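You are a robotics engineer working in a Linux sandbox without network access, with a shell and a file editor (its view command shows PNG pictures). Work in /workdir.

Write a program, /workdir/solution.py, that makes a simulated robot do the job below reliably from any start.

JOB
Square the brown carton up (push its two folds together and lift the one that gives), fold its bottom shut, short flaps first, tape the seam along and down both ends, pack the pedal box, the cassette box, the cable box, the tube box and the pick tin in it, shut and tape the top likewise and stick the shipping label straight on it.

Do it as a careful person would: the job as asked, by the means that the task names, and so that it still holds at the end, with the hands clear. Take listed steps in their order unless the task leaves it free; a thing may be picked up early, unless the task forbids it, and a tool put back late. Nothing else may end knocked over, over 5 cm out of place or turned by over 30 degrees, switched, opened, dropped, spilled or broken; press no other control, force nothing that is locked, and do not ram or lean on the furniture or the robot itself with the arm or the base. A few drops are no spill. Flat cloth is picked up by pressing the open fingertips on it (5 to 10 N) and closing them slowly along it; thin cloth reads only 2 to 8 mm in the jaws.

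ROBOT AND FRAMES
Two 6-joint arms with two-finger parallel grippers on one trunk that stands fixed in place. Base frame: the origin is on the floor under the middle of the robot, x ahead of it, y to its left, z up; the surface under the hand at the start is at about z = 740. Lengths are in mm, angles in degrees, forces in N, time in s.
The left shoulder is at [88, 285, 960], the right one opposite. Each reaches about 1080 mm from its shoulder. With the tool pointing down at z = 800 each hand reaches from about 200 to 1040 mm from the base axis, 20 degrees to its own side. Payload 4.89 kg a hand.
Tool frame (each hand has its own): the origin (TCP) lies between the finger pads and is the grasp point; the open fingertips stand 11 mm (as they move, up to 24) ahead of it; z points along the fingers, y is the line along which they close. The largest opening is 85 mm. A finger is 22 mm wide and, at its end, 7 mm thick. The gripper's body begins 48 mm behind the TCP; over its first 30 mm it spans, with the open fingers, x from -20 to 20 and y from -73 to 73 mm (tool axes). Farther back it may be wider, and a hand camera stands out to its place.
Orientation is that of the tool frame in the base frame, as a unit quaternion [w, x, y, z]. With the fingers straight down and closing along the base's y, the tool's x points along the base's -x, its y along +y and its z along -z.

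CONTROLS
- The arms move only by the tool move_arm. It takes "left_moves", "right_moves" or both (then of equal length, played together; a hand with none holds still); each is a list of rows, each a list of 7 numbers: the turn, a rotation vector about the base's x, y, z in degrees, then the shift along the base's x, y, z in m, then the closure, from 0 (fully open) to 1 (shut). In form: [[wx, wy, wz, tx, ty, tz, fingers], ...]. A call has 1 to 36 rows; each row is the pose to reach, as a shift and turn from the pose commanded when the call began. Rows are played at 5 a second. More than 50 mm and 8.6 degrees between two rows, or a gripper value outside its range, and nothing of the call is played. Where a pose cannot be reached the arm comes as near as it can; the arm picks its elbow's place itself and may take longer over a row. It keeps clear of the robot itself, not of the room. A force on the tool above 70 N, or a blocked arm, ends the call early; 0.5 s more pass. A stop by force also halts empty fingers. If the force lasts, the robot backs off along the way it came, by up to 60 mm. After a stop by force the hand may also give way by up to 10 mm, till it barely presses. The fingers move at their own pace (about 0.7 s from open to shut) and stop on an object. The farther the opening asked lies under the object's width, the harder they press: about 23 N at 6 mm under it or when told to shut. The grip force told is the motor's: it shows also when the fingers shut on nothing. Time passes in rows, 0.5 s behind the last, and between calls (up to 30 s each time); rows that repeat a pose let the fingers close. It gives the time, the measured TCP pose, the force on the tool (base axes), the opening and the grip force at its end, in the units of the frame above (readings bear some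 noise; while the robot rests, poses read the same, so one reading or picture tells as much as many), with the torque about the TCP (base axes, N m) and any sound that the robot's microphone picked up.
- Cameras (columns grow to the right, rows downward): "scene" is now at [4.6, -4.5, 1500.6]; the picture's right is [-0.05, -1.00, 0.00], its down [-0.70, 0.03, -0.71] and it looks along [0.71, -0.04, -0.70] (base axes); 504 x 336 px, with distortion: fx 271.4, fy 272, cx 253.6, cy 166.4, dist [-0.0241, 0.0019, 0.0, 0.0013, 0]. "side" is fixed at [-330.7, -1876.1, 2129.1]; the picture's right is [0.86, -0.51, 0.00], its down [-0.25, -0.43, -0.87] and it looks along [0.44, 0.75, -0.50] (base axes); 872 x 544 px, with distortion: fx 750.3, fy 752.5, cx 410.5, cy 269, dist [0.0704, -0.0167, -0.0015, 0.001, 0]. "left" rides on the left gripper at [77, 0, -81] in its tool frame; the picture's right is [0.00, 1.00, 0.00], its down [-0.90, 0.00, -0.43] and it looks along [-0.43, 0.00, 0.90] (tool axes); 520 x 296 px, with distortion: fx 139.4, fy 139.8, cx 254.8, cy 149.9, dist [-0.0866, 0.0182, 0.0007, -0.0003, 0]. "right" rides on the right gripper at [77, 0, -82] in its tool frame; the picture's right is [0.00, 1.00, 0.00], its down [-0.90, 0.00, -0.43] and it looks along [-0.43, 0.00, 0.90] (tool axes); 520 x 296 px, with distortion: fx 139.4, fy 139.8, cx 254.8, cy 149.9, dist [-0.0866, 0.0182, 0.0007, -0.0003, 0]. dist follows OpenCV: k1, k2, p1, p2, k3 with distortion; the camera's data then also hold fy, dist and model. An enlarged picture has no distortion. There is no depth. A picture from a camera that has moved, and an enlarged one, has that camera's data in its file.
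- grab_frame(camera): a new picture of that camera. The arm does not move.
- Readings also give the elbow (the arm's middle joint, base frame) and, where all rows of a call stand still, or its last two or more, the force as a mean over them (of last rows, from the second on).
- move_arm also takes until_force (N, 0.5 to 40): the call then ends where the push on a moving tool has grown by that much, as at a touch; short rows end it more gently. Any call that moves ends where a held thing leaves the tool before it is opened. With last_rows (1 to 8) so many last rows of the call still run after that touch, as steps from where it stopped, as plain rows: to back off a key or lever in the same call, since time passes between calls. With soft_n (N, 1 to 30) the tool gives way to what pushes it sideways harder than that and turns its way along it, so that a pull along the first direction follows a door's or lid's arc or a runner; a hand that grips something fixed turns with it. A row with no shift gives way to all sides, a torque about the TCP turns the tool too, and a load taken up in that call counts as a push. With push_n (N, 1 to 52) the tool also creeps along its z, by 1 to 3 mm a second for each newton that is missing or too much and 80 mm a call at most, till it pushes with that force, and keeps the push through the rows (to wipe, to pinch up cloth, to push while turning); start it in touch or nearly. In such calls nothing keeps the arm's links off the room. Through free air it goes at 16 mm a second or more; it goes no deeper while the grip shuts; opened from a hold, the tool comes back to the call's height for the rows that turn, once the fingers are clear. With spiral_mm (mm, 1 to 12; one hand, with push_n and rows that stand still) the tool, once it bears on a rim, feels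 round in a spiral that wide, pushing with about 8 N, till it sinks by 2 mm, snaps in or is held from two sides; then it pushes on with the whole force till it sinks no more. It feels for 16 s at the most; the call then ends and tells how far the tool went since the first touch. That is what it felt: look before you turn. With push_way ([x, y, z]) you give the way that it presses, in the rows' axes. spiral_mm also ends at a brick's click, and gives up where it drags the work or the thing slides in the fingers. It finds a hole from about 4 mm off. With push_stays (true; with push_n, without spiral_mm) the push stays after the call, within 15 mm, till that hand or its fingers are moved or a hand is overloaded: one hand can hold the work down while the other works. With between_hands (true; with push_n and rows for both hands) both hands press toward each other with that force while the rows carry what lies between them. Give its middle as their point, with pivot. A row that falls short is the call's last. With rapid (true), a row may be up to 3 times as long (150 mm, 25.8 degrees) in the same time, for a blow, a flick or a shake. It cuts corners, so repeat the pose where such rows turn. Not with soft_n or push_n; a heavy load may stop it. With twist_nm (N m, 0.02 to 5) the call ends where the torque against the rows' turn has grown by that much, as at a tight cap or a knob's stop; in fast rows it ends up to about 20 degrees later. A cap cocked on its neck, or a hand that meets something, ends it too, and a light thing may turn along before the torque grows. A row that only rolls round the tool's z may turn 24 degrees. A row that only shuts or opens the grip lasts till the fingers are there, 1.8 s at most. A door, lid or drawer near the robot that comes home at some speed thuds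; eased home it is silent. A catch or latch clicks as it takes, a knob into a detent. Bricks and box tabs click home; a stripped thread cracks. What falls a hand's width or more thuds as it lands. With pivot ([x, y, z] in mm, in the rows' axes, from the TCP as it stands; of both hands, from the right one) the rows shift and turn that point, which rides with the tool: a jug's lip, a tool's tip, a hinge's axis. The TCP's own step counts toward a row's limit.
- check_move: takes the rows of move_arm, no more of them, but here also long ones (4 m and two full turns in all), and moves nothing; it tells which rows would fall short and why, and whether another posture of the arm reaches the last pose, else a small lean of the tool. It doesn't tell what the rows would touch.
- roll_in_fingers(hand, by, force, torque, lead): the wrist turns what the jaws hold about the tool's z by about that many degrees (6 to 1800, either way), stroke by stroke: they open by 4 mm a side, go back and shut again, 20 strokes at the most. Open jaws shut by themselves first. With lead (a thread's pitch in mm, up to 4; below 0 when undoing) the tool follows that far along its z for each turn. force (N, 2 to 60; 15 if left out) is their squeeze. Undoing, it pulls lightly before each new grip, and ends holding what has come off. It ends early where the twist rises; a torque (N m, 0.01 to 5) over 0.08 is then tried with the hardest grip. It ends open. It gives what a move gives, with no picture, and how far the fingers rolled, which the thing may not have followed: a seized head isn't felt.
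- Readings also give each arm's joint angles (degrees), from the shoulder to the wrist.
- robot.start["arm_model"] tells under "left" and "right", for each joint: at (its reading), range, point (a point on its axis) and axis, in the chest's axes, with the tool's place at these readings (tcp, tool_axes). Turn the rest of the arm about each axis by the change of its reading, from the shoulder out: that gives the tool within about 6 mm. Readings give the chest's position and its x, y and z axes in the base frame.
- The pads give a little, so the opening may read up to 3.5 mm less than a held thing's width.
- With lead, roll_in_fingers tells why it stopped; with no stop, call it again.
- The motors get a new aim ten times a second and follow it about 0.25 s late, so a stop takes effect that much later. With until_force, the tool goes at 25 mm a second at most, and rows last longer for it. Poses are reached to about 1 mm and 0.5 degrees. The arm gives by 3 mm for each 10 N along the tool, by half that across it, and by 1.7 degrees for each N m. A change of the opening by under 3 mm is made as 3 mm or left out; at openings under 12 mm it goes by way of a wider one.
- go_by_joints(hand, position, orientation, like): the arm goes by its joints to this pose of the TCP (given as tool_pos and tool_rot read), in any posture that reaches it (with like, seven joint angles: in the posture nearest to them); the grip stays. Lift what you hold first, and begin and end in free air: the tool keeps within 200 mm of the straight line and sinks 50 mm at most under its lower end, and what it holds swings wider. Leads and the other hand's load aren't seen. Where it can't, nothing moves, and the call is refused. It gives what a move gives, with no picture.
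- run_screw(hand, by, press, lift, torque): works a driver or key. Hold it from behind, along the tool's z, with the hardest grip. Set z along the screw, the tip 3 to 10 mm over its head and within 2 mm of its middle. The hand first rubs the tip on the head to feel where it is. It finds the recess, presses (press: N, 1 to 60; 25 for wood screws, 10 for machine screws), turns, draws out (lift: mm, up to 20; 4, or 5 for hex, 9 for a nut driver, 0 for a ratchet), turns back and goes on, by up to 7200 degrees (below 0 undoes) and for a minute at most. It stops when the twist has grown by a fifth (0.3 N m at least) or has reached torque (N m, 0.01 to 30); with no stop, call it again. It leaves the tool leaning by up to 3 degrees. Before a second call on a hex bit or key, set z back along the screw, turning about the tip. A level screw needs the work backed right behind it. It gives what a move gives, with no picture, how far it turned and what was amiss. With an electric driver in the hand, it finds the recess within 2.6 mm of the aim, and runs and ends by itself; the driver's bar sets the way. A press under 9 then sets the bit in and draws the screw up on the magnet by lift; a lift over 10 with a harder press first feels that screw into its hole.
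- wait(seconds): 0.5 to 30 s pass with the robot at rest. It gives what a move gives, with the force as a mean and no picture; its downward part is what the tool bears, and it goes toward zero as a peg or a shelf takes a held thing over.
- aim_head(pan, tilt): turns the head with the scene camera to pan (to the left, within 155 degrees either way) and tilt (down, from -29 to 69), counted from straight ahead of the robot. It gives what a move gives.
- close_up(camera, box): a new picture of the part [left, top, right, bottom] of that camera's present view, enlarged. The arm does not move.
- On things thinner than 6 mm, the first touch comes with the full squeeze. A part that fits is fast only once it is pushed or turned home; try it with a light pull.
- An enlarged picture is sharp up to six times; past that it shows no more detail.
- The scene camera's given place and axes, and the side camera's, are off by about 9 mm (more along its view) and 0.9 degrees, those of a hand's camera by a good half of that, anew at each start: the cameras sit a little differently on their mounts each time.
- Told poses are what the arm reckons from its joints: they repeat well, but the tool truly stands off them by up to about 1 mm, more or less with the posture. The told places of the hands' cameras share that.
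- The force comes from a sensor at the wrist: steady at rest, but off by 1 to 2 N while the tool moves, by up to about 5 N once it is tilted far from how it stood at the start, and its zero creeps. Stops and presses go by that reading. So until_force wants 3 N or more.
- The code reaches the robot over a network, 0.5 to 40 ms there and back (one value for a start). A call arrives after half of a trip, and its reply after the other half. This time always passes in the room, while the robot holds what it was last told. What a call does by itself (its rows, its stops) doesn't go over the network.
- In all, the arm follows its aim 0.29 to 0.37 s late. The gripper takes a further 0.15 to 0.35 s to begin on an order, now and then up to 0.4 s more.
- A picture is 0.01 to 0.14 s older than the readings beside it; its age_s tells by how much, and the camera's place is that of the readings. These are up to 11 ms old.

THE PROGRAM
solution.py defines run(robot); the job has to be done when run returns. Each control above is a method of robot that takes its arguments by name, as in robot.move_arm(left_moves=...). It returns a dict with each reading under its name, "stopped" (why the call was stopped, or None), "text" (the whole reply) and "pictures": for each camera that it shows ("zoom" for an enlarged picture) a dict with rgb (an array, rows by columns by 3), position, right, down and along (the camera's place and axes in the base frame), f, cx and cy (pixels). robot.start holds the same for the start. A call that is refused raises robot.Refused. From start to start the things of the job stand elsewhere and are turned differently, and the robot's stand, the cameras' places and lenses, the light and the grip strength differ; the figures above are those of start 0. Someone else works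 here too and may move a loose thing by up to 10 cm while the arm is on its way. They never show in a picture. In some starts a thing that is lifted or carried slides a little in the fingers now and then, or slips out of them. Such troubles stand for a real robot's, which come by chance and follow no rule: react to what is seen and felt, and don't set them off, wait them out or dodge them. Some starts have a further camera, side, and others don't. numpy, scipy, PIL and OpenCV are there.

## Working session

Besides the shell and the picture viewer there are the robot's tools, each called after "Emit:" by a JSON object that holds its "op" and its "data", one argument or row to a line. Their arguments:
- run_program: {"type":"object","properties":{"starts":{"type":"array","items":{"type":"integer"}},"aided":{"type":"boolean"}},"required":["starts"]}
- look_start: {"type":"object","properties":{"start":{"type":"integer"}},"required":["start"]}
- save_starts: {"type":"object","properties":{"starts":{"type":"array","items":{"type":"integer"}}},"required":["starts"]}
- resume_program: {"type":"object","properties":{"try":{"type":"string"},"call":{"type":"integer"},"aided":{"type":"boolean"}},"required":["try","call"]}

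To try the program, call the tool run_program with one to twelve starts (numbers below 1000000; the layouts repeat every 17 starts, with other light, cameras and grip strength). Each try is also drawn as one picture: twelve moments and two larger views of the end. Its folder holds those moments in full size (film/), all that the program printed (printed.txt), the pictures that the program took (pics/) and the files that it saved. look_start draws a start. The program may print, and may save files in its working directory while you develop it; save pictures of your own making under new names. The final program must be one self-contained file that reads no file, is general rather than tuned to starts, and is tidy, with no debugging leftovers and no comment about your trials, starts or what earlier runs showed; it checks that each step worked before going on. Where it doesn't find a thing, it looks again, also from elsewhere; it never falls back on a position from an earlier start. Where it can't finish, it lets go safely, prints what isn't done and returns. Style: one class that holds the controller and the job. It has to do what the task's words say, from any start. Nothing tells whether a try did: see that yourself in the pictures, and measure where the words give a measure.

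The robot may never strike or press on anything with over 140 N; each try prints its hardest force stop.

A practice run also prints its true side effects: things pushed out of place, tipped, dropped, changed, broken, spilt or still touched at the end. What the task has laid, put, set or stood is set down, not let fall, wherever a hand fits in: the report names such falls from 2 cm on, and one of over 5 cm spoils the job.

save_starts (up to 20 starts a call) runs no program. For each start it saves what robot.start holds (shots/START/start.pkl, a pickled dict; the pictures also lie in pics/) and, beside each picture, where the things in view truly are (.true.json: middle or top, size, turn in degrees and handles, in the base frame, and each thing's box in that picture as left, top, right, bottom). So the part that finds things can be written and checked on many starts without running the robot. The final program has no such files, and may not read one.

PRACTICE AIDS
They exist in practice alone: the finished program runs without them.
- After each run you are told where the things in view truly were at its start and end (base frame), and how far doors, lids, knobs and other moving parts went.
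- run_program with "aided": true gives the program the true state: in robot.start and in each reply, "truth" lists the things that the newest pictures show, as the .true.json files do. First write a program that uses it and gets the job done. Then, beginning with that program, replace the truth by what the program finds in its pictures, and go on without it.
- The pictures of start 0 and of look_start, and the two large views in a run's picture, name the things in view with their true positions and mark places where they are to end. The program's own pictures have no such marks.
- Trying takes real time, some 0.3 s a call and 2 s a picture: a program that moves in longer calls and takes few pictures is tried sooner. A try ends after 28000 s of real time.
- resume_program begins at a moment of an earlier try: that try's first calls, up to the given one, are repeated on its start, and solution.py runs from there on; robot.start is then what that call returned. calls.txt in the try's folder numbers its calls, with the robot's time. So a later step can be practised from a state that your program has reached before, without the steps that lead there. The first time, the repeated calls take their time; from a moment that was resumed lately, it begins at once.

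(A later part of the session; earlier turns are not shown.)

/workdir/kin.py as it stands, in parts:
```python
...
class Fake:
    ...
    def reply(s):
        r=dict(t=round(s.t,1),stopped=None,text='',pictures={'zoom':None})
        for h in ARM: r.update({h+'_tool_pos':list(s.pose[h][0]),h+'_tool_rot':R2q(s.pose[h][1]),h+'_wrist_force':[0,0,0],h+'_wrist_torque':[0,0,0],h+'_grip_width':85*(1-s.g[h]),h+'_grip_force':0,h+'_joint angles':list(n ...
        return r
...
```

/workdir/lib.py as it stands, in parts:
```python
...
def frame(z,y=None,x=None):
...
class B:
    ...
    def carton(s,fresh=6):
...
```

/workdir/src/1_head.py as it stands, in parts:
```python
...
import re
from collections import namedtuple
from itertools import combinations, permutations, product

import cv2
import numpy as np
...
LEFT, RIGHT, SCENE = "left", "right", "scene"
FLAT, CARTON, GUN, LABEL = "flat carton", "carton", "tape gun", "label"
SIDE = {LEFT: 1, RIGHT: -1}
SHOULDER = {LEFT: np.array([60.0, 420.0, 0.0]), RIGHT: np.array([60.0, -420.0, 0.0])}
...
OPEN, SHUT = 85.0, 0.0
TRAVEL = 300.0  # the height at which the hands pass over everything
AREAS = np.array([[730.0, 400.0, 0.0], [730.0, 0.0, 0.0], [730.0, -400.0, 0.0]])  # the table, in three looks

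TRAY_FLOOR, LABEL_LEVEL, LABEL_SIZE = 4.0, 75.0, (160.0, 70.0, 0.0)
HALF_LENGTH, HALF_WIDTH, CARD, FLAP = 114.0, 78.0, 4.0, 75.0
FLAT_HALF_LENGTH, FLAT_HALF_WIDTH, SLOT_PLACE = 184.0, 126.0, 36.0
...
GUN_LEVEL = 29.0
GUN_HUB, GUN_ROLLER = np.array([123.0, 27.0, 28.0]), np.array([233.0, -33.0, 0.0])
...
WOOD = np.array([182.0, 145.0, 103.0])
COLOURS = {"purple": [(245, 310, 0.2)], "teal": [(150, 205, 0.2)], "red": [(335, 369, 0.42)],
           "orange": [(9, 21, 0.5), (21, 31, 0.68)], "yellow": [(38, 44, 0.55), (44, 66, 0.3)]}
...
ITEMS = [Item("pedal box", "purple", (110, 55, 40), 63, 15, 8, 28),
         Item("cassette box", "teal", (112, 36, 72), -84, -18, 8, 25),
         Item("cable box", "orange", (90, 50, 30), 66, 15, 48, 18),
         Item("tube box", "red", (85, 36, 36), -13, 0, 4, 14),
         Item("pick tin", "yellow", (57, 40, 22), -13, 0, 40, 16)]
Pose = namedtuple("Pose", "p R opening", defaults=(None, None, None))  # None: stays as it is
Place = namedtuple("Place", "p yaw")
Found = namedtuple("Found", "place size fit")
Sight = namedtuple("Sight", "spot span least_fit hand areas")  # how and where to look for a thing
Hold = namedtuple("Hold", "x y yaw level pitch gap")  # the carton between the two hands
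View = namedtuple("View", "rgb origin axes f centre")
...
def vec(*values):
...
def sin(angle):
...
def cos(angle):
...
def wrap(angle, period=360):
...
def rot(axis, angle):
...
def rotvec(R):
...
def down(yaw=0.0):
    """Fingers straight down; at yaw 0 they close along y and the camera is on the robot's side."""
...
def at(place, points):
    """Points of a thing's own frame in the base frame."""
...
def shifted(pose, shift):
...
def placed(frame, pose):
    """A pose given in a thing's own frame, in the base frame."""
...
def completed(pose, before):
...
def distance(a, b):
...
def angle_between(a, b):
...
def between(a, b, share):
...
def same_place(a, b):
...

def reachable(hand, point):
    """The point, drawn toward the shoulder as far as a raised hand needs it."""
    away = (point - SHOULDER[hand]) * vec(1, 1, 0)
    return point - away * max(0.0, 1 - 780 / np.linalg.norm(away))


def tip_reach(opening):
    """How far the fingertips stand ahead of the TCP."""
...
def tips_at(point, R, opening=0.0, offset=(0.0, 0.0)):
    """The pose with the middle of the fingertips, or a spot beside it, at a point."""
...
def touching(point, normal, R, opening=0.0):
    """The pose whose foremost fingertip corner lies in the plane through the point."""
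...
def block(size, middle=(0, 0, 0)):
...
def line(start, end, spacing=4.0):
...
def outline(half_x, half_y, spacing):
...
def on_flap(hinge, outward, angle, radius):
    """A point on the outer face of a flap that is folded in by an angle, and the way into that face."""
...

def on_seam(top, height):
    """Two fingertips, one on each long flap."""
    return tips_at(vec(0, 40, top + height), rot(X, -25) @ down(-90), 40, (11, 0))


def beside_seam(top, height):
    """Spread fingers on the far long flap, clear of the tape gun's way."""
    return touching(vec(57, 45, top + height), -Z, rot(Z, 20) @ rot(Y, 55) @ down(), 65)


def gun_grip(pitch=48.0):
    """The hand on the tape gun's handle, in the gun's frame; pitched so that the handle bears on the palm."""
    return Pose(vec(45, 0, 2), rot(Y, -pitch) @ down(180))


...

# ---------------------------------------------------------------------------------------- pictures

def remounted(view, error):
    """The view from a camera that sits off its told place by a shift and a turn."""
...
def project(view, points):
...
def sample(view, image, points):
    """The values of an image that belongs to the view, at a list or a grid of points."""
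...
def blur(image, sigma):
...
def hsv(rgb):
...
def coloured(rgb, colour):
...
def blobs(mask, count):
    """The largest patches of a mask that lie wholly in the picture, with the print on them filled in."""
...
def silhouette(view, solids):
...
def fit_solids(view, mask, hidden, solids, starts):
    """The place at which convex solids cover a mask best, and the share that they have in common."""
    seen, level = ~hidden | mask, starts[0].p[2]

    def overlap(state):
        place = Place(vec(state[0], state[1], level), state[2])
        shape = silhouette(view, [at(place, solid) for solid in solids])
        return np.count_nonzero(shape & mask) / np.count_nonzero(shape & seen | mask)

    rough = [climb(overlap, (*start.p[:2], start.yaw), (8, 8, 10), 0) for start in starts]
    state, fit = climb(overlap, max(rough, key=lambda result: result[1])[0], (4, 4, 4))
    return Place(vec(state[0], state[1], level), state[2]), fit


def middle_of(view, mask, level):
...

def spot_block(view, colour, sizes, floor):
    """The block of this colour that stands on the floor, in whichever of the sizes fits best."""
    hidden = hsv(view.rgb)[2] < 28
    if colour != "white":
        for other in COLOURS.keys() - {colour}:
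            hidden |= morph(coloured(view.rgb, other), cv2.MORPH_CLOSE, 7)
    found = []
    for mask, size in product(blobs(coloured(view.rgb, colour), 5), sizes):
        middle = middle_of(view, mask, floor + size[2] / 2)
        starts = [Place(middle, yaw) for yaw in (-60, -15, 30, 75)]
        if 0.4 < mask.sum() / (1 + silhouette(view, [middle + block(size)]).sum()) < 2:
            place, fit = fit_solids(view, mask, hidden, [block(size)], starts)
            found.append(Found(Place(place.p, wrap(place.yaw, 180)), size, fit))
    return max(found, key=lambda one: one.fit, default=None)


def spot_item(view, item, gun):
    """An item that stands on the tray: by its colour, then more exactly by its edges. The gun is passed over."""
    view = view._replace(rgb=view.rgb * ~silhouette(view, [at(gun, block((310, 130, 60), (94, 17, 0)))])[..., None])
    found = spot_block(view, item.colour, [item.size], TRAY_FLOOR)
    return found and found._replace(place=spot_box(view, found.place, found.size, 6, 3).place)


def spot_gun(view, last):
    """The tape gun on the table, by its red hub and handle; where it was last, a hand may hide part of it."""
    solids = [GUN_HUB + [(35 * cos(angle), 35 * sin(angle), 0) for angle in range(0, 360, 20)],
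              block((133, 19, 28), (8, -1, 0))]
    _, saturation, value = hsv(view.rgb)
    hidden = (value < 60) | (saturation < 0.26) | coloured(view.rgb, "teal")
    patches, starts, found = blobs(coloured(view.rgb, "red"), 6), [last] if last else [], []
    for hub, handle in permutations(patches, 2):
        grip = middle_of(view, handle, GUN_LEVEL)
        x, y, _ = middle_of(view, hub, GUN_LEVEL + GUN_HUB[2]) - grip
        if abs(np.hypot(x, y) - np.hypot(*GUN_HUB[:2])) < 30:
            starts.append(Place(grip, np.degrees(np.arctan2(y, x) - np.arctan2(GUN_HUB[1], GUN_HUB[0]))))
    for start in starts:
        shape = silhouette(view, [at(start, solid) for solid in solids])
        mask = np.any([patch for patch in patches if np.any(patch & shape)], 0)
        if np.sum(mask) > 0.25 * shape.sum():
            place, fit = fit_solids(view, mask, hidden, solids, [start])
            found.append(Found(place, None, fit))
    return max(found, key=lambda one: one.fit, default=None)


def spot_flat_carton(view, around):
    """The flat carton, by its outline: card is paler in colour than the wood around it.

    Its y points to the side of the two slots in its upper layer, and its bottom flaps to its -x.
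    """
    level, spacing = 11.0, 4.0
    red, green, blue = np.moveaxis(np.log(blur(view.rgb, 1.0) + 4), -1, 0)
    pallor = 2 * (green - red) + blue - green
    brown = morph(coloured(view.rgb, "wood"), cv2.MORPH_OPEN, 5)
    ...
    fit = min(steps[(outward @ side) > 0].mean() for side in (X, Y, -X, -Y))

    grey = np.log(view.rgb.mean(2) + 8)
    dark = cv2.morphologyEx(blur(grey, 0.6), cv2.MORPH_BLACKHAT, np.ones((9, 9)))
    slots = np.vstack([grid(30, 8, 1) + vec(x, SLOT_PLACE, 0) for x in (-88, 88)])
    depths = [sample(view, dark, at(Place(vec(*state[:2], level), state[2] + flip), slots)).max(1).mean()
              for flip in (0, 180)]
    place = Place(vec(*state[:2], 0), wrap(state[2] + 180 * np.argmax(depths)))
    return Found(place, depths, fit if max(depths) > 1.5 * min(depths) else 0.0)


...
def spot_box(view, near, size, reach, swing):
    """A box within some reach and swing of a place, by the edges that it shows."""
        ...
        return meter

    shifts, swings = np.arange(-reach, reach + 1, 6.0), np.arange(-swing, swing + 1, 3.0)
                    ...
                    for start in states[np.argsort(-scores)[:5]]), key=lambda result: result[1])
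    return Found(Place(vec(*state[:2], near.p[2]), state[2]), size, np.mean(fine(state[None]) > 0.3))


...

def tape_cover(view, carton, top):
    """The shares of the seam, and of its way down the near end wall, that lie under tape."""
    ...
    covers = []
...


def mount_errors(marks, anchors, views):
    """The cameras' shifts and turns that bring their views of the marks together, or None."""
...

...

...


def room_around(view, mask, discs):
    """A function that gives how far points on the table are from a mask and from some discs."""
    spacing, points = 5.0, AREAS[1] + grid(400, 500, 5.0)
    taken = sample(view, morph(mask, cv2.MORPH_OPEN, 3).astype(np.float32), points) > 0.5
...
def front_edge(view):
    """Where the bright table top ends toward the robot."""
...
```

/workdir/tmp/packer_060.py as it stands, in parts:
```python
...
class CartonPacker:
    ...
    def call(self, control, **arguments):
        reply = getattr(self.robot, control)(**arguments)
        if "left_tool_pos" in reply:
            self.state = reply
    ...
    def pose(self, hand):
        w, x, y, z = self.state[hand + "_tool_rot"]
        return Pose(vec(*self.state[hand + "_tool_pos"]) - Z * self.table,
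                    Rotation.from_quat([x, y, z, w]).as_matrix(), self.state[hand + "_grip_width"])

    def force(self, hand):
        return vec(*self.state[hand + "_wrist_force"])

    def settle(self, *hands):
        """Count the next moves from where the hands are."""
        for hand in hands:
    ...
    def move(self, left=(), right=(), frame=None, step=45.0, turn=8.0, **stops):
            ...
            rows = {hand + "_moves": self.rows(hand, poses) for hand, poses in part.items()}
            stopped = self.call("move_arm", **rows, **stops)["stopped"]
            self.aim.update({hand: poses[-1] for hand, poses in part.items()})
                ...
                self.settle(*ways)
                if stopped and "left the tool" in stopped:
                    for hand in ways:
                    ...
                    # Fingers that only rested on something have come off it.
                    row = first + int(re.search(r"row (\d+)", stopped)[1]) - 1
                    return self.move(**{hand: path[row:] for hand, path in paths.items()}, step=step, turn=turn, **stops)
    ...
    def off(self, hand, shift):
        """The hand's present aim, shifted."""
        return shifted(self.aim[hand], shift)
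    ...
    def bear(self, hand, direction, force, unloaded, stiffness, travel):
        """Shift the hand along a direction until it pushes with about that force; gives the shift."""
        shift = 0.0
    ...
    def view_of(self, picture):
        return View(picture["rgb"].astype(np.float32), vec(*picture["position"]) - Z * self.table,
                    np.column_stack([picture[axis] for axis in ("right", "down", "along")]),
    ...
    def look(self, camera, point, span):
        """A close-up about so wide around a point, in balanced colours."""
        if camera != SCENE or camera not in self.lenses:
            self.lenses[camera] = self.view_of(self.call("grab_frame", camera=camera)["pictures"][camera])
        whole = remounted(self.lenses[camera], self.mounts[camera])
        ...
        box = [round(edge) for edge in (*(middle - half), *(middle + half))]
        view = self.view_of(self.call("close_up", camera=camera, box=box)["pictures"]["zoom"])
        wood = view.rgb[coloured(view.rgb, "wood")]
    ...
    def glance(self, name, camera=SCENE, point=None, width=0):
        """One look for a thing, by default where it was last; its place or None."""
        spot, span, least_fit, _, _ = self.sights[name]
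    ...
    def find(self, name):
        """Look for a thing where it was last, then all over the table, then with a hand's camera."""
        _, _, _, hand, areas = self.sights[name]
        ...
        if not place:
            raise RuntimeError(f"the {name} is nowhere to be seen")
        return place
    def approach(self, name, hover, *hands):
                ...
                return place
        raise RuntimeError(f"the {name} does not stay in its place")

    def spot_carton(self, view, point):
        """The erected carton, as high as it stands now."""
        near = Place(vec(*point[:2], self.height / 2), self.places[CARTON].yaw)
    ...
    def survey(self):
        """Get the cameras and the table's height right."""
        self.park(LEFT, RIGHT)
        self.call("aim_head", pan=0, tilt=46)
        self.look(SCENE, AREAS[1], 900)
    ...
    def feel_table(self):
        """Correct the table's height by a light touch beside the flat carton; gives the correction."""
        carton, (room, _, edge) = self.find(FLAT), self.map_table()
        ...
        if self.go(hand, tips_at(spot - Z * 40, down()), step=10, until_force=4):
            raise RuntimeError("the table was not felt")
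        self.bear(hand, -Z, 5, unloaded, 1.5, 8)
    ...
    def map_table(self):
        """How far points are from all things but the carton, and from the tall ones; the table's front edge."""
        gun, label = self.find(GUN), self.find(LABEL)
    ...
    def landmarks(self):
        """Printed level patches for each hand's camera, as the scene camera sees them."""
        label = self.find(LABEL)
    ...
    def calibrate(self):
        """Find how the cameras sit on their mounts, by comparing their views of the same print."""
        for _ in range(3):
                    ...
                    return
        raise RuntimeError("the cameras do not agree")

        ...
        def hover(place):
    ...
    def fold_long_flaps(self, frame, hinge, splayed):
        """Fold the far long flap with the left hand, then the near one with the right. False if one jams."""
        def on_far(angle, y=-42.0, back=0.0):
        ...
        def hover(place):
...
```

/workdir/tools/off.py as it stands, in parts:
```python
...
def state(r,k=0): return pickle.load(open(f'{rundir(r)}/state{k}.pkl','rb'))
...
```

View /workdir/tmp/m.png

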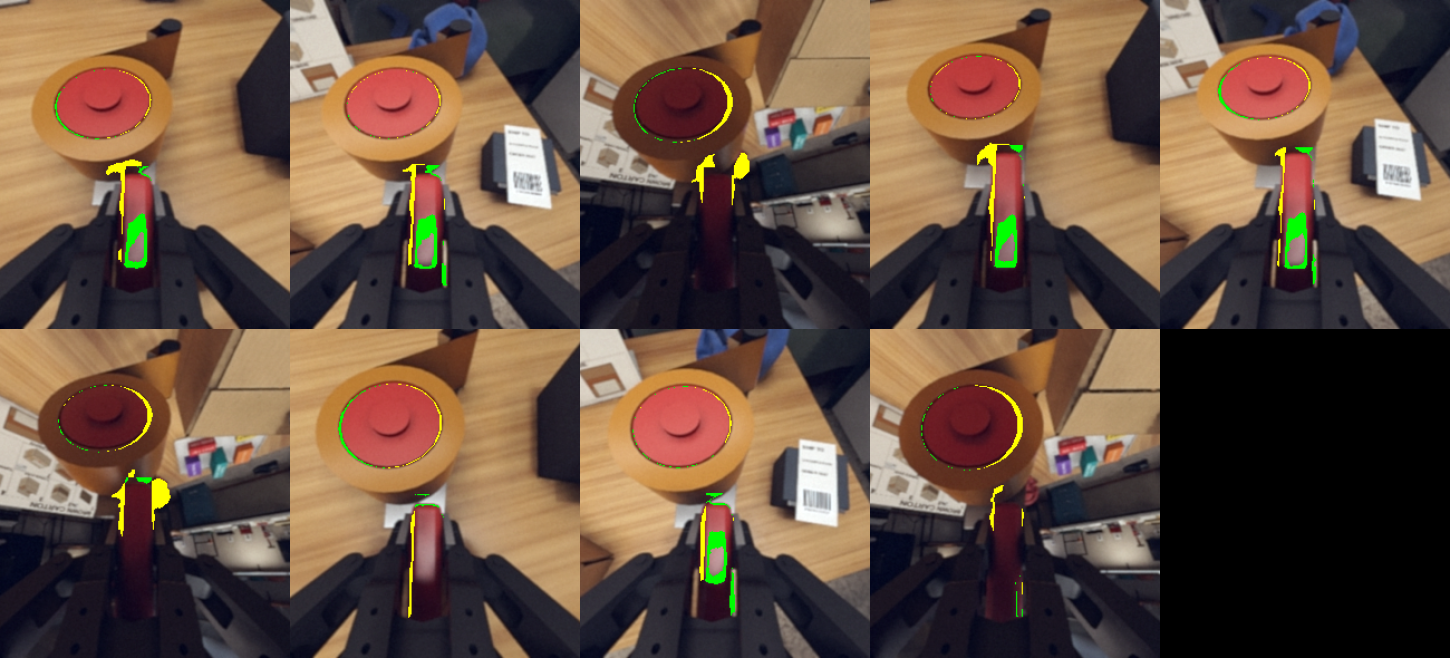

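```bash
cd /workdir
python3 - <<'E'
import re
s=open('src/1_head.py').read()
def rep(a,b):
    global s
    assert s.count(a)==1,(s.count(a),a)
    s=s.replace(a,b)
rep('''from collections import namedtuple
''','''from collections import namedtuple
from contextlib import suppress
from functools import partial
''')
rep('''AREAS = np.array([[730.0, 400.0, 0.0], [730.0, 0.0, 0.0], [730.0, -400.0, 0.0]])  # the table, in three looks
''','''MIDDLE = np.array([730.0, 0.0, 0.0])  # of the part of the table that the arms reach
''')
rep('''Found = namedtuple("Found", "place size fit")
Sight = namedtuple("Sight", "spot span least_fit hand areas")  # how and where to look for a thing
''','''Found = namedtuple("Found", "place fit")
Sight = namedtuple("Sight", "spot span least_fit hand first")  # how to look for a thing, and at which y first
Load = namedtuple("Load", "name rest")  # a thing in the fingers, and the hand's pose that sets it back
''')
rep('''def reachable(hand, point):
    """The point, drawn toward the shoulder as far as a raised hand needs it."""
    away = (point - SHOULDER[hand]) * vec(1, 1, 0)
    return point - away * max(0.0, 1 - 780 / np.linalg.norm(away))
''','''def reachable(hand, point, height):
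    """A point at this height over another, drawn toward the shoulder as far as a raised hand needs it."""
    away = (point - SHOULDER[hand]) * vec(1, 1, 0)
    return SHOULDER[hand] + away * min(1.0, 780 / np.linalg.norm(away)) + Z * height


def search_areas(first):
    """Points all over the table, beginning at some y."""
    offsets = [vec(x, y, 0) for x in (0, -120, 120) for y in range(-500, 501, 250)]
    return [MIDDLE + offset for offset in sorted(offsets, key=lambda offset: np.linalg.norm(offset - Y * first))]
''')
rep('''def on_seam(top, height):
    """Two fingertips, one on each long flap."""
    return tips_at(vec(0, 40, top + height), rot(X, -25) @ down(-90), 40, (11, 0))
''','''def rolling_on_flap(hinge, outward, angle, radius, R, opening, depth):
    """Fingertips that roll on a flap from one corner to the other as it folds, and so do not drag the carton."""
    tip, inward = on_flap(vec(0, 0, 0), outward, angle, 1e6)
    roll = 11 * np.sign(R[:, 2] @ tip) * (1 - abs(R[:, 2] @ inward))
    return touching(on_flap(hinge, outward, angle, radius - roll)[0] + inward * depth, inward, R, opening)


def on_seam(top, height, opening=40):
    """Two fingertips, one on each long flap."""
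    return tips_at(vec(0, 40, top + height), rot(X, -25) @ down(-90), opening, (11, 0))
''')
rep('''    tip, inward = on_flap(vec(0, 0, 0), outward, angle, 1e6)
    roll = 11 * np.sign(R[:, 2] @ tip) * (1 - abs(R[:, 2] @ inward))
    return touching(on_flap(hinge, outward, angle, radius - roll)[0] + inward * depth, inward, R, opening)
''','''    point, inward = on_flap(hinge, outward, angle, radius)
    along = Z * cos(angle) - outward * sin(angle)
    roll = 11 * np.sign(R[:, 2] @ along) * (1 - abs(R[:, 2] @ inward))
    return touching(point - along * roll + inward * depth, inward, R, opening)
''')
rep('vec(57, 45, top + height)','vec(52, 45, top + height)')
rep('''def gun_grip(pitch=48.0):
    """The hand on the tape gun's handle, in the gun's frame; pitched so that the handle bears on the palm."""
    return Pose(vec(45, 0, 2), rot(Y, -pitch) @ down(180))
''','''def gun_grip():
    """The hand on the tape gun's handle, in the gun's frame; pitched so that the handle bears on the palm."""
    return Pose(vec(45, 0, 2), rot(Y, -48) @ down(180))
''')
rep('''def spot_block(view, colour, sizes, floor):
    """The block of this colour that stands on the floor, in whichever of the sizes fits best."""''','''def spot_block(view, colour, size, floor):
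    """The block of this colour and size that stands on the floor."""''')
rep('''    for mask, size in product(blobs(coloured(view.rgb, colour), 5), sizes):''','''    for mask in blobs(coloured(view.rgb, colour), 5):''')
rep('''Found(Place(place.p, wrap(place.yaw, 180)), size, fit)''','''Found(Place(place.p, wrap(place.yaw, 180)), fit)''')
rep('''    found = spot_block(view, item.colour, [item.size], TRAY_FLOOR)
    return found and found._replace(place=spot_box(view, found.place, found.size, 6, 3).place)
''','''    found = spot_block(view, item.colour, item.size, TRAY_FLOOR)
    return found and found._replace(place=spot_box(view, found.place, item.size, 6, 3).place)
''')
a=s.index('def spot_gun'); b=s.index('def spot_flat_carton')
s=s[:a]+'''def fit_gun(view, patches, start, axes=np.eye(3), origin=0.0):
    """Fit the tape gun's red hub and handle to red patches, in the level plane of these axes of the gun."""
    hub = GUN_HUB + [(35 * cos(angle), 35 * sin(angle), 0) for angle in range(0, 360, 20)]
    solids = [(solid - origin) @ axes for solid in (hub, block((133, 19, 28), (8, -1, 0)))]
    shape = silhouette(view, [at(start, solid) for solid in solids])
    mask = np.any([patch for patch in patches if np.any(patch & shape)], 0)
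    if np.sum(mask) <= 0.25 * shape.sum():
        return Found(start, 0.0)
    _, saturation, value = hsv(view.rgb)
    hidden = (value < 60) | (saturation < 0.26) | coloured(view.rgb, "teal")
    return fit_solids(view, mask, hidden, solids, [start])


def spot_gun(view, last):
    """The tape gun on the table; where it was last, a hand may hide part of it."""
    patches, starts = blobs(coloured(view.rgb, "red"), 6), [last] if last else []
    for hub, handle in permutations(patches, 2):
        grip = middle_of(view, handle, GUN_LEVEL)
        x, y, _ = middle_of(view, hub, GUN_LEVEL + GUN_HUB[2]) - grip
        if abs(np.hypot(x, y) - np.hypot(*GUN_HUB[:2])) < 30:
            starts.append(Place(grip, np.degrees(np.arctan2(y, x) - np.arctan2(GUN_HUB[1], GUN_HUB[0]))))
    return max((fit_gun(view, patches, start) for start in starts), key=lambda one: one.fit, default=None)


def grip_on_gun(view, hand):
    """The hand's grip on the tape gun as its own camera shows it: the gun may have slid between the pads."""
    grip, pads = gun_grip(), rot(X, 90)
    gun = hand.R @ grip.R.T
    view = view._replace(origin=((view.origin - hand.p) @ gun + grip.p - GUN_HUB) @ pads,
                         axes=(gun @ pads).T @ view.axes)
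    slid, fit = fit_gun(view, blobs(coloured(view.rgb, "red"), 6), Place(vec(0, 0, 0), 0), pads, GUN_HUB)
    if fit < 0.6 or np.linalg.norm(slid.p) < 8:
        return grip
    back = rot(Y, slid.yaw)
    return Pose(GUN_HUB + back @ (grip.p - GUN_HUB - pads @ slid.p), back @ grip.R)


'''+s[b:]
rep('''    return Place(vec(state[0], state[1], level), state[2]), fit
''','''    return Found(Place(vec(state[0], state[1], level), state[2]), fit)
''')
rep('Found(place, depths, fit if','Found(place, fit if')
rep('state[2]), size, np.mean(fine','state[2]), np.mean(fine')
a=s.index('def tape_cover'); b=s.index('def mount_errors')
s=s[:a]+'''def tape_cover(view, carton, start, end):
    """The share of a line on the carton that looks unlike the bare card to either side of it."""
    look, way = np.log(blur(view.rgb, 1.5) + 4), line(start, end)
    tape, card = (np.mean([sample(view, look, at(carton, way + X * x)) for x in offsets], 0)
                  for offsets in ((-10, 10), (-48, 48)))
    return np.mean(np.linalg.norm(tape - card, axis=1) > 0.07)


'''+s[b:]
rep('AREAS[1] + grid','MIDDLE + grid')
open('src/1_head.py','w').write(s)
E
cat > src/2_robot.py <<'E'


class CartonPacker:
    """The controller of both arms, and the job. Whatever goes wrong is raised as a RuntimeError."""

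    def __init__(self, robot):
        self.robot, self.state, self.heard = robot, robot.start, ""
        self.table = 740.0
        self.aim = {hand: self.pose(hand) for hand in SIDE}
        self.loads, self.hold = {}, None
        self.lenses, self.gains = {}, {}
        self.mounts = {camera: np.zeros(6) for camera in (SCENE, LEFT, RIGHT)}
        self.places, self.work_spot, self.gun_home = {}, None, None
        self.level, self.height = 0.0, 0.0  # of the standing carton: its walls' middle and their top
        self.sights = {item.name: Sight(lambda view, _, item=item: spot_item(view, item, self.places[GUN]),
                                        300, 0.72, LEFT, 450) for item in ITEMS}
        self.sights.update({
            LABEL: Sight(lambda view, _: spot_block(view, "white", LABEL_SIZE, LABEL_LEVEL), 340, 0.75, RIGHT, -450),
            GUN: Sight(lambda view, _: spot_gun(view, self.places.get(GUN)), 560, 0.6, RIGHT, -300),
            FLAT: Sight(spot_flat_carton, 620, 0.4, RIGHT, 0),
            CARTON: Sight(self.spot_carton, 560, 0.5, RIGHT, 0)})

    # -------------------------------------------------------------------------------------- motion

    def call(self, control, **arguments):
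        try:
            reply = getattr(self.robot, control)(**arguments)
        except self.robot.Refused as refusal:
            raise RuntimeError(f"{control} was refused: {refusal}") from refusal
        if "left_tool_pos" in reply:
            self.state = reply
        self.heard += " ".join(row for row in reply["text"].splitlines() if "heard" in row)
        return reply

    def pose(self, hand):
        w, x, y, z = self.state[hand + "_tool_rot"]
        return Pose(vec(*self.state[hand + "_tool_pos"]) - Z * self.table,
                    Rotation.from_quat([x, y, z, w]).as_matrix(), self.state[hand + "_grip_width"])

    def force(self, hand):
        return vec(*self.state[hand + "_wrist_force"])

    def settle(self, *hands):
        """Count the next moves from where the hands are."""
        for hand in hands:
            self.aim[hand] = self.pose(hand)._replace(opening=self.aim[hand].opening)

    def rows(self, hand, poses):
        p, R, _ = self.aim[hand]
        return [[*rotvec(pose.R @ R.T).tolist(), *((pose.p - p) / 1000).tolist(),
                 float(np.clip(1 - pose.opening / OPEN, 0, 1))] for pose in poses]

    def move(self, left=(), right=(), frame=None, step=45.0, turn=8.0, **guard):
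        """Take the hands through their way points, pair by pair. False if a guarded move met something."""
        ways = {hand: [placed(frame, pose) for pose in way] for hand, way in ((LEFT, left), (RIGHT, right)) if way}
        paths = {hand: [self.aim[hand]] for hand in ways}
        for index in range(max(map(len, ways.values()))):
            legs = {hand: (paths[hand][-1], completed(way[min(index, len(way) - 1)], paths[hand][-1]))
                    for hand, way in ways.items()}
            count = int(np.ceil(max(max(distance(*leg) / step, angle_between(*leg) / turn, 1)
                                    for leg in legs.values()) - 1e-6))
            for hand, leg in legs.items():
                paths[hand] += [between(*leg, (row + 1) / count) for row in range(count)]
        for first in range(1, max(map(len, paths.values())), 36):
            stopped = self.play({hand: path[first:first + 36] for hand, path in paths.items()}, guard)
            if stopped and "left the tool" in stopped:
                hand = LEFT if "left hand" in stopped else RIGHT
                if hand in self.loads:
                    raise RuntimeError(f"the {self.loads.pop(hand).name} slipped out of the fingers")
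                # Fingers that only rested on something have come off it.
                row = first + int(re.search(r"row (\d+)", stopped)[1]) - 1
                return self.move(**{hand: path[row:] for hand, path in paths.items()}, step=step, turn=turn, **guard)
            if stopped and guard:
                return False
            if stopped:
                raise RuntimeError(stopped)
        return True

    def play(self, paths, guard):
        """One call of move_arm; gives why it was stopped, if it was."""
        rows = {hand + "_moves": self.rows(hand, path) for hand, path in paths.items()}
        stopped = self.call("move_arm", **rows, **guard)["stopped"]
        self.aim.update({hand: path[-1] for hand, path in paths.items()})
        if stopped:
            # A stop also relaxes a resting hand that presses on something.
            resting = {hand: self.aim[hand] for hand in SIDE.keys() - paths}
            self.settle(LEFT, RIGHT)
            for hand, aim in resting.items():
                if distance(self.aim[hand], aim) > 3:
                    self.call("move_arm", **{hand + "_moves": self.rows(hand, [aim])})
                    self.aim[hand] = aim
        for hand in paths:
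            if distance(self.pose(hand), self.aim[hand]) > 15 or angle_between(self.pose(hand), self.aim[hand]) > 6:
                self.settle(*paths)
                raise RuntimeError(f"the {hand} arm does not reach")
        return stopped

    def go(self, hand, *way, **options):
        return self.move(**{hand: way}, **options)

    def off(self, hand, shift):
        """The hand's present aim, shifted."""
        return shifted(self.aim[hand], shift)

    def grip(self, opening, *hands):
        self.move(**{hand: [Pose(opening=opening)] * 4 for hand in hands})

    def let_go(self, hand, opening):
        self.loads.pop(hand, None)
        self.grip(opening, hand)

    def bear(self, hand, direction, force, unloaded, stiffness, travel):
        """Shift the hand along a direction until it pushes with about that force; gives the shift."""
        shift = 0.0
        for _ in range(4):
            missing = force - (unloaded - self.force(hand)) @ direction
            change = np.clip(shift + missing / stiffness, -travel, travel) - shift
            if abs(missing) < 0.15 * force or abs(change) < 0.3:
                break
            self.go(hand, self.off(hand, direction * change), Pose())
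            shift += change
        return shift

    def park(self, *hands):
        """Up, and out of the scene camera's way; the wrist unwinds as it goes."""
        ways = {}
        for hand in hands:
            p, R, _ = self.aim[hand]
            high = reachable(hand, p, max(p[2], TRAVEL - 40))
            parked, roll = vec(600, 560 * SIDE[hand], TRAVEL + 30), self.state[hand + "_joint angles"][-1]
            ways[hand] = [Pose(p + Z * min(80, high[2] - p[2])), Pose(high),
                          Pose((high + parked) / 2, between(Pose(p, R @ rot(Z, -roll / 3), 0),
                                                            Pose(p, down(), 0), 0.25).R),
                          Pose(parked, down()), Pose()]
        self.move(**ways)
        self.settle(*hands)

    def put_back(self, hand):
        """Set what the hand carries down where it was taken from."""
        rest = self.loads[hand].rest
        self.go(hand, self.off(hand, Z * np.clip(TRAVEL + 100 - self.aim[hand].p[2], 0, 130)),
                Pose(reachable(hand, rest.p, TRAVEL + 30)), Pose(rest.p + Z * 200, rest.R), Pose(rest.p + Z * 60))
        self.go(hand, Pose(rest.p - Z * 15), step=5, until_force=4)
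        self.let_go(hand, rest.opening)
        self.go(hand, self.off(hand, Z * 100))

    def release(self, *hands):
        """Set down whatever these hands hold, and take them clear."""
        if self.hold:
            apart, self.hold = rot(Z, self.hold.yaw) @ Y, None
            self.move(**{hand: [self.off(hand, -Z * 35)] for hand in SIDE}, step=8, until_force=6)
            self.move(**{hand: [self.off(hand, apart * 30 * SIDE[hand])] for hand in SIDE}, step=6)
        for hand in hands:
            if hand in self.loads:
                with suppress(RuntimeError):
                    self.put_back(hand)
            else:
                self.grip(min(OPEN, self.pose(hand).opening + 16), hand)
        self.park(*hands)

    def attempt(self, step, tries=3, hands=(LEFT, RIGHT)):
        """Do a step; if it fails, take the hands clear and do it again."""
        for _ in range(tries - 1):
            try:
                return step()
            except RuntimeError as trouble:
                print(f"Trying again: {trouble}.")
                self.release(*hands)
        return step()

    # ------------------------------------------------------------------------------------- looking

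    def view_of(self, picture):
        return View(picture["rgb"].astype(np.float32), vec(*picture["position"]) - Z * self.table,
                    np.column_stack([picture[axis] for axis in ("right", "down", "along")]),
                    picture["f"], vec(picture["cx"], picture["cy"]))

    def look(self, camera, point, span):
        """A close-up about so wide around a point, in balanced colours."""
        if camera != SCENE or camera not in self.lenses:
            self.lenses[camera] = self.view_of(self.call("grab_frame", camera=camera)["pictures"][camera])
        whole = remounted(self.lenses[camera], self.mounts[camera])
        size = vec(*whole.rgb.shape[1::-1])
        half = size / 2 * min(1.0, whole.f * span / max(1.0, (point - whole.origin) @ whole.axes[:, 2]) / size[0])
        middle = np.clip(project(whole, point), half, size - half)
        box = [round(edge) for edge in (*(middle - half), *(middle + half))]
        view = self.view_of(self.call("close_up", camera=camera, box=box)["pictures"]["zoom"])
        wood = view.rgb[coloured(view.rgb, "wood")]
        if camera not in self.gains and len(wood) > 5000:
            self.gains[camera] = (WOOD / np.median(wood, 0)).astype(np.float32)
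        return remounted(view._replace(rgb=view.rgb * self.gains.get(camera, 1)), self.mounts[camera])

    def glance(self, name, camera=SCENE, point=None, width=0):
        """One look for a thing, by default where it was last; its place or None."""
        spot, span, least_fit, _, _ = self.sights[name]
        point = self.places[name].p if point is None else point
        found = spot(self.look(camera, point, max(width, span)), point)
        if found and width > span:
            found = spot(self.look(camera, found.place.p, span), found.place.p)
        return found.place if found and found.fit > least_fit else None

    def find(self, name):
        """Look for a thing where it was last, then all over the table, then with a hand's camera."""
        _, _, _, hand, first = self.sights[name]
        last = [self.places[name].p] if name in self.places else []
        points = last + search_areas(first)
        looks = [(SCENE, point, 0) for point in last] + [(SCENE, point, 700) for point in points]
        for camera, point, width in looks + [(hand, point, 700) for point in points[:4]]:
            if camera == hand:
                self.park(hand)
                self.go(hand, Pose(reachable(hand, point, TRAVEL + 30), opening=OPEN), Pose())
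            place = self.glance(name, camera, point, width)
            if place:
                self.places[name] = place
                return place
        raise RuntimeError(f"the {name} is nowhere to be seen")

    def recheck(self, name):
        """A look past the hands; gives the thing's known place, unless it is seen to have moved."""
        seen = self.glance(name)
        if seen and not same_place(seen, self.places[name]):
            self.places[name] = seen
        return self.places[name]

    def approach(self, name, hover, *hands):
        """Bring hands near a thing that has just been found, anew if it is moved meanwhile; gives its place."""
        for _ in range(4):
            place = self.places[name]
            hover(place)
            seen = self.glance(name)
            if seen and same_place(seen, place):
                return place
            self.park(*hands)
            if same_place(self.find(name), place):
                hover(self.places[name])
                return self.places[name]
        raise RuntimeError(f"the {name} does not stay in its place")

    def spot_carton(self, view, point):
        """The erected carton, as high as it stands now."""
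        near = Place(vec(*point[:2], self.height / 2), self.places[CARTON].yaw)
        size = (2 * HALF_WIDTH, 2 * HALF_LENGTH, self.height)
        found = spot_box(view, near, size, 24, 6)
        if found.fit < 0.75:
            elsewhere = spot_box(view, near, size, 114, 30)
            found = elsewhere if elsewhere.fit > found.fit + 0.1 else found
        return found._replace(place=Place(vec(*found.place.p[:2], 0), found.place.yaw))

    def survey(self):
        """Get the cameras and the table's height right."""
        self.park(LEFT, RIGHT)
        self.call("aim_head", pan=0, tilt=46)
        self.look(SCENE, MIDDLE, 900)
        self.find(GUN)
        self.calibrate()
        if abs(self.feel_table()) > 3:
            self.calibrate()

    def feel_table(self):
        """Correct the table's height by a light touch beside the flat carton; gives the correction."""
        carton, (room, _, edge) = self.find(FLAT), self.map_table()
        spots = at(carton, outline(FLAT_HALF_WIDTH + 40, FLAT_HALF_LENGTH + 40, 10))
        stretch = np.min([np.linalg.norm(spots - shoulder, axis=1) for shoulder in SHOULDER.values()], 0)
        spots = spots[(spots[:, 0] > edge + 30) & (stretch < 860)]
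        spot = spots[np.argmax(np.minimum(room(spots), 90) - np.linalg.norm(spots - MIDDLE, axis=1) / 3)]
        hand = LEFT if spot[1] > 0 else RIGHT
        self.go(hand, tips_at(reachable(hand, spot, 200), down()), tips_at(spot + Z * 60, down()), Pose())
        unloaded = self.force(hand)
        if self.go(hand, tips_at(spot - Z * 40, down()), step=10, until_force=4):
            raise RuntimeError("the table was not felt")
        self.bear(hand, -Z, 5, unloaded, 1.5, 8)
        correction = self.pose(hand).p[2] - tip_reach(SHUT)
        self.park(hand)
        self.table += correction
        self.settle(LEFT, RIGHT)
        self.lenses.clear()
        return correction

    def map_table(self):
        """How far points are from all things but the carton, and from the tall ones; the table's front edge."""
        gun, label = self.find(GUN), self.find(LABEL)
        discs = [(at(gun, (x, 0, 0)), 14) for x in range(-55, 80, 15)]
        discs += [(at(gun, GUN_HUB), 55), (at(gun, GUN_ROLLER), 20), (label.p, 85)]
        view = self.look(SCENE, MIDDLE, 1100)
        tall = np.any([coloured(view.rgb, colour) for colour in COLOURS], 0)
        return (room_around(view, tall | coloured(view.rgb, "white"), discs), room_around(view, tall, discs),
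                front_edge(view))

    def landmarks(self):
        """Printed level patches for each hand's camera, as the scene camera sees them."""
        label = self.find(LABEL)
        return {LEFT: [(shifted(self.find(item.name), Z * item.size[2] / 2), vec(*item.size[:2]) / 2 - 3)
                       for item in ITEMS],
                RIGHT: [(Place(at(label, (x, 0, 0)), label.yaw), vec(30, 40)) for x in (-35, 35)]}

    def calibrate(self):
        """Find how the cameras sit on their mounts, by comparing their views of the same print."""
        self.mounts = {camera: np.zeros(6) for camera in self.mounts}
        marks, spans = self.landmarks(), {LEFT: 400, RIGHT: 300}
        middles = {hand: np.mean([patch.p for patch, _ in marks[hand]], 0) for hand in SIDE}
        anchors = {hand: self.look(SCENE, middles[hand], spans[hand]) for hand in SIDE}
        views = {hand: [] for hand in SIDE}
        for yaw, height, aside in ((-90, 220, 60), (0, 170, 0), (90, 120, -30)):
            self.move(**{hand: [Pose(reachable(hand, middle - down(yaw) @ vec(50, aside, 0), middle[2] + height),
                                     down(yaw), OPEN), Pose()] for hand, middle in middles.items()})
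            for hand in SIDE:
                views[hand].append(self.look(hand, middles[hand], spans[hand] * (height + 100) / 280))
        self.park(LEFT, RIGHT)
        again = self.landmarks()
        if any(distance(old[0], new[0]) > 6 for hand in SIDE for old, new in zip(marks[hand], again[hand])):
            raise RuntimeError("something was moved while the cameras were compared")
        mounts = mount_errors(marks, anchors, views)
        if not mounts:
            raise RuntimeError("the cameras do not agree")
        self.mounts = mounts
E
```

```text
(no output)
```

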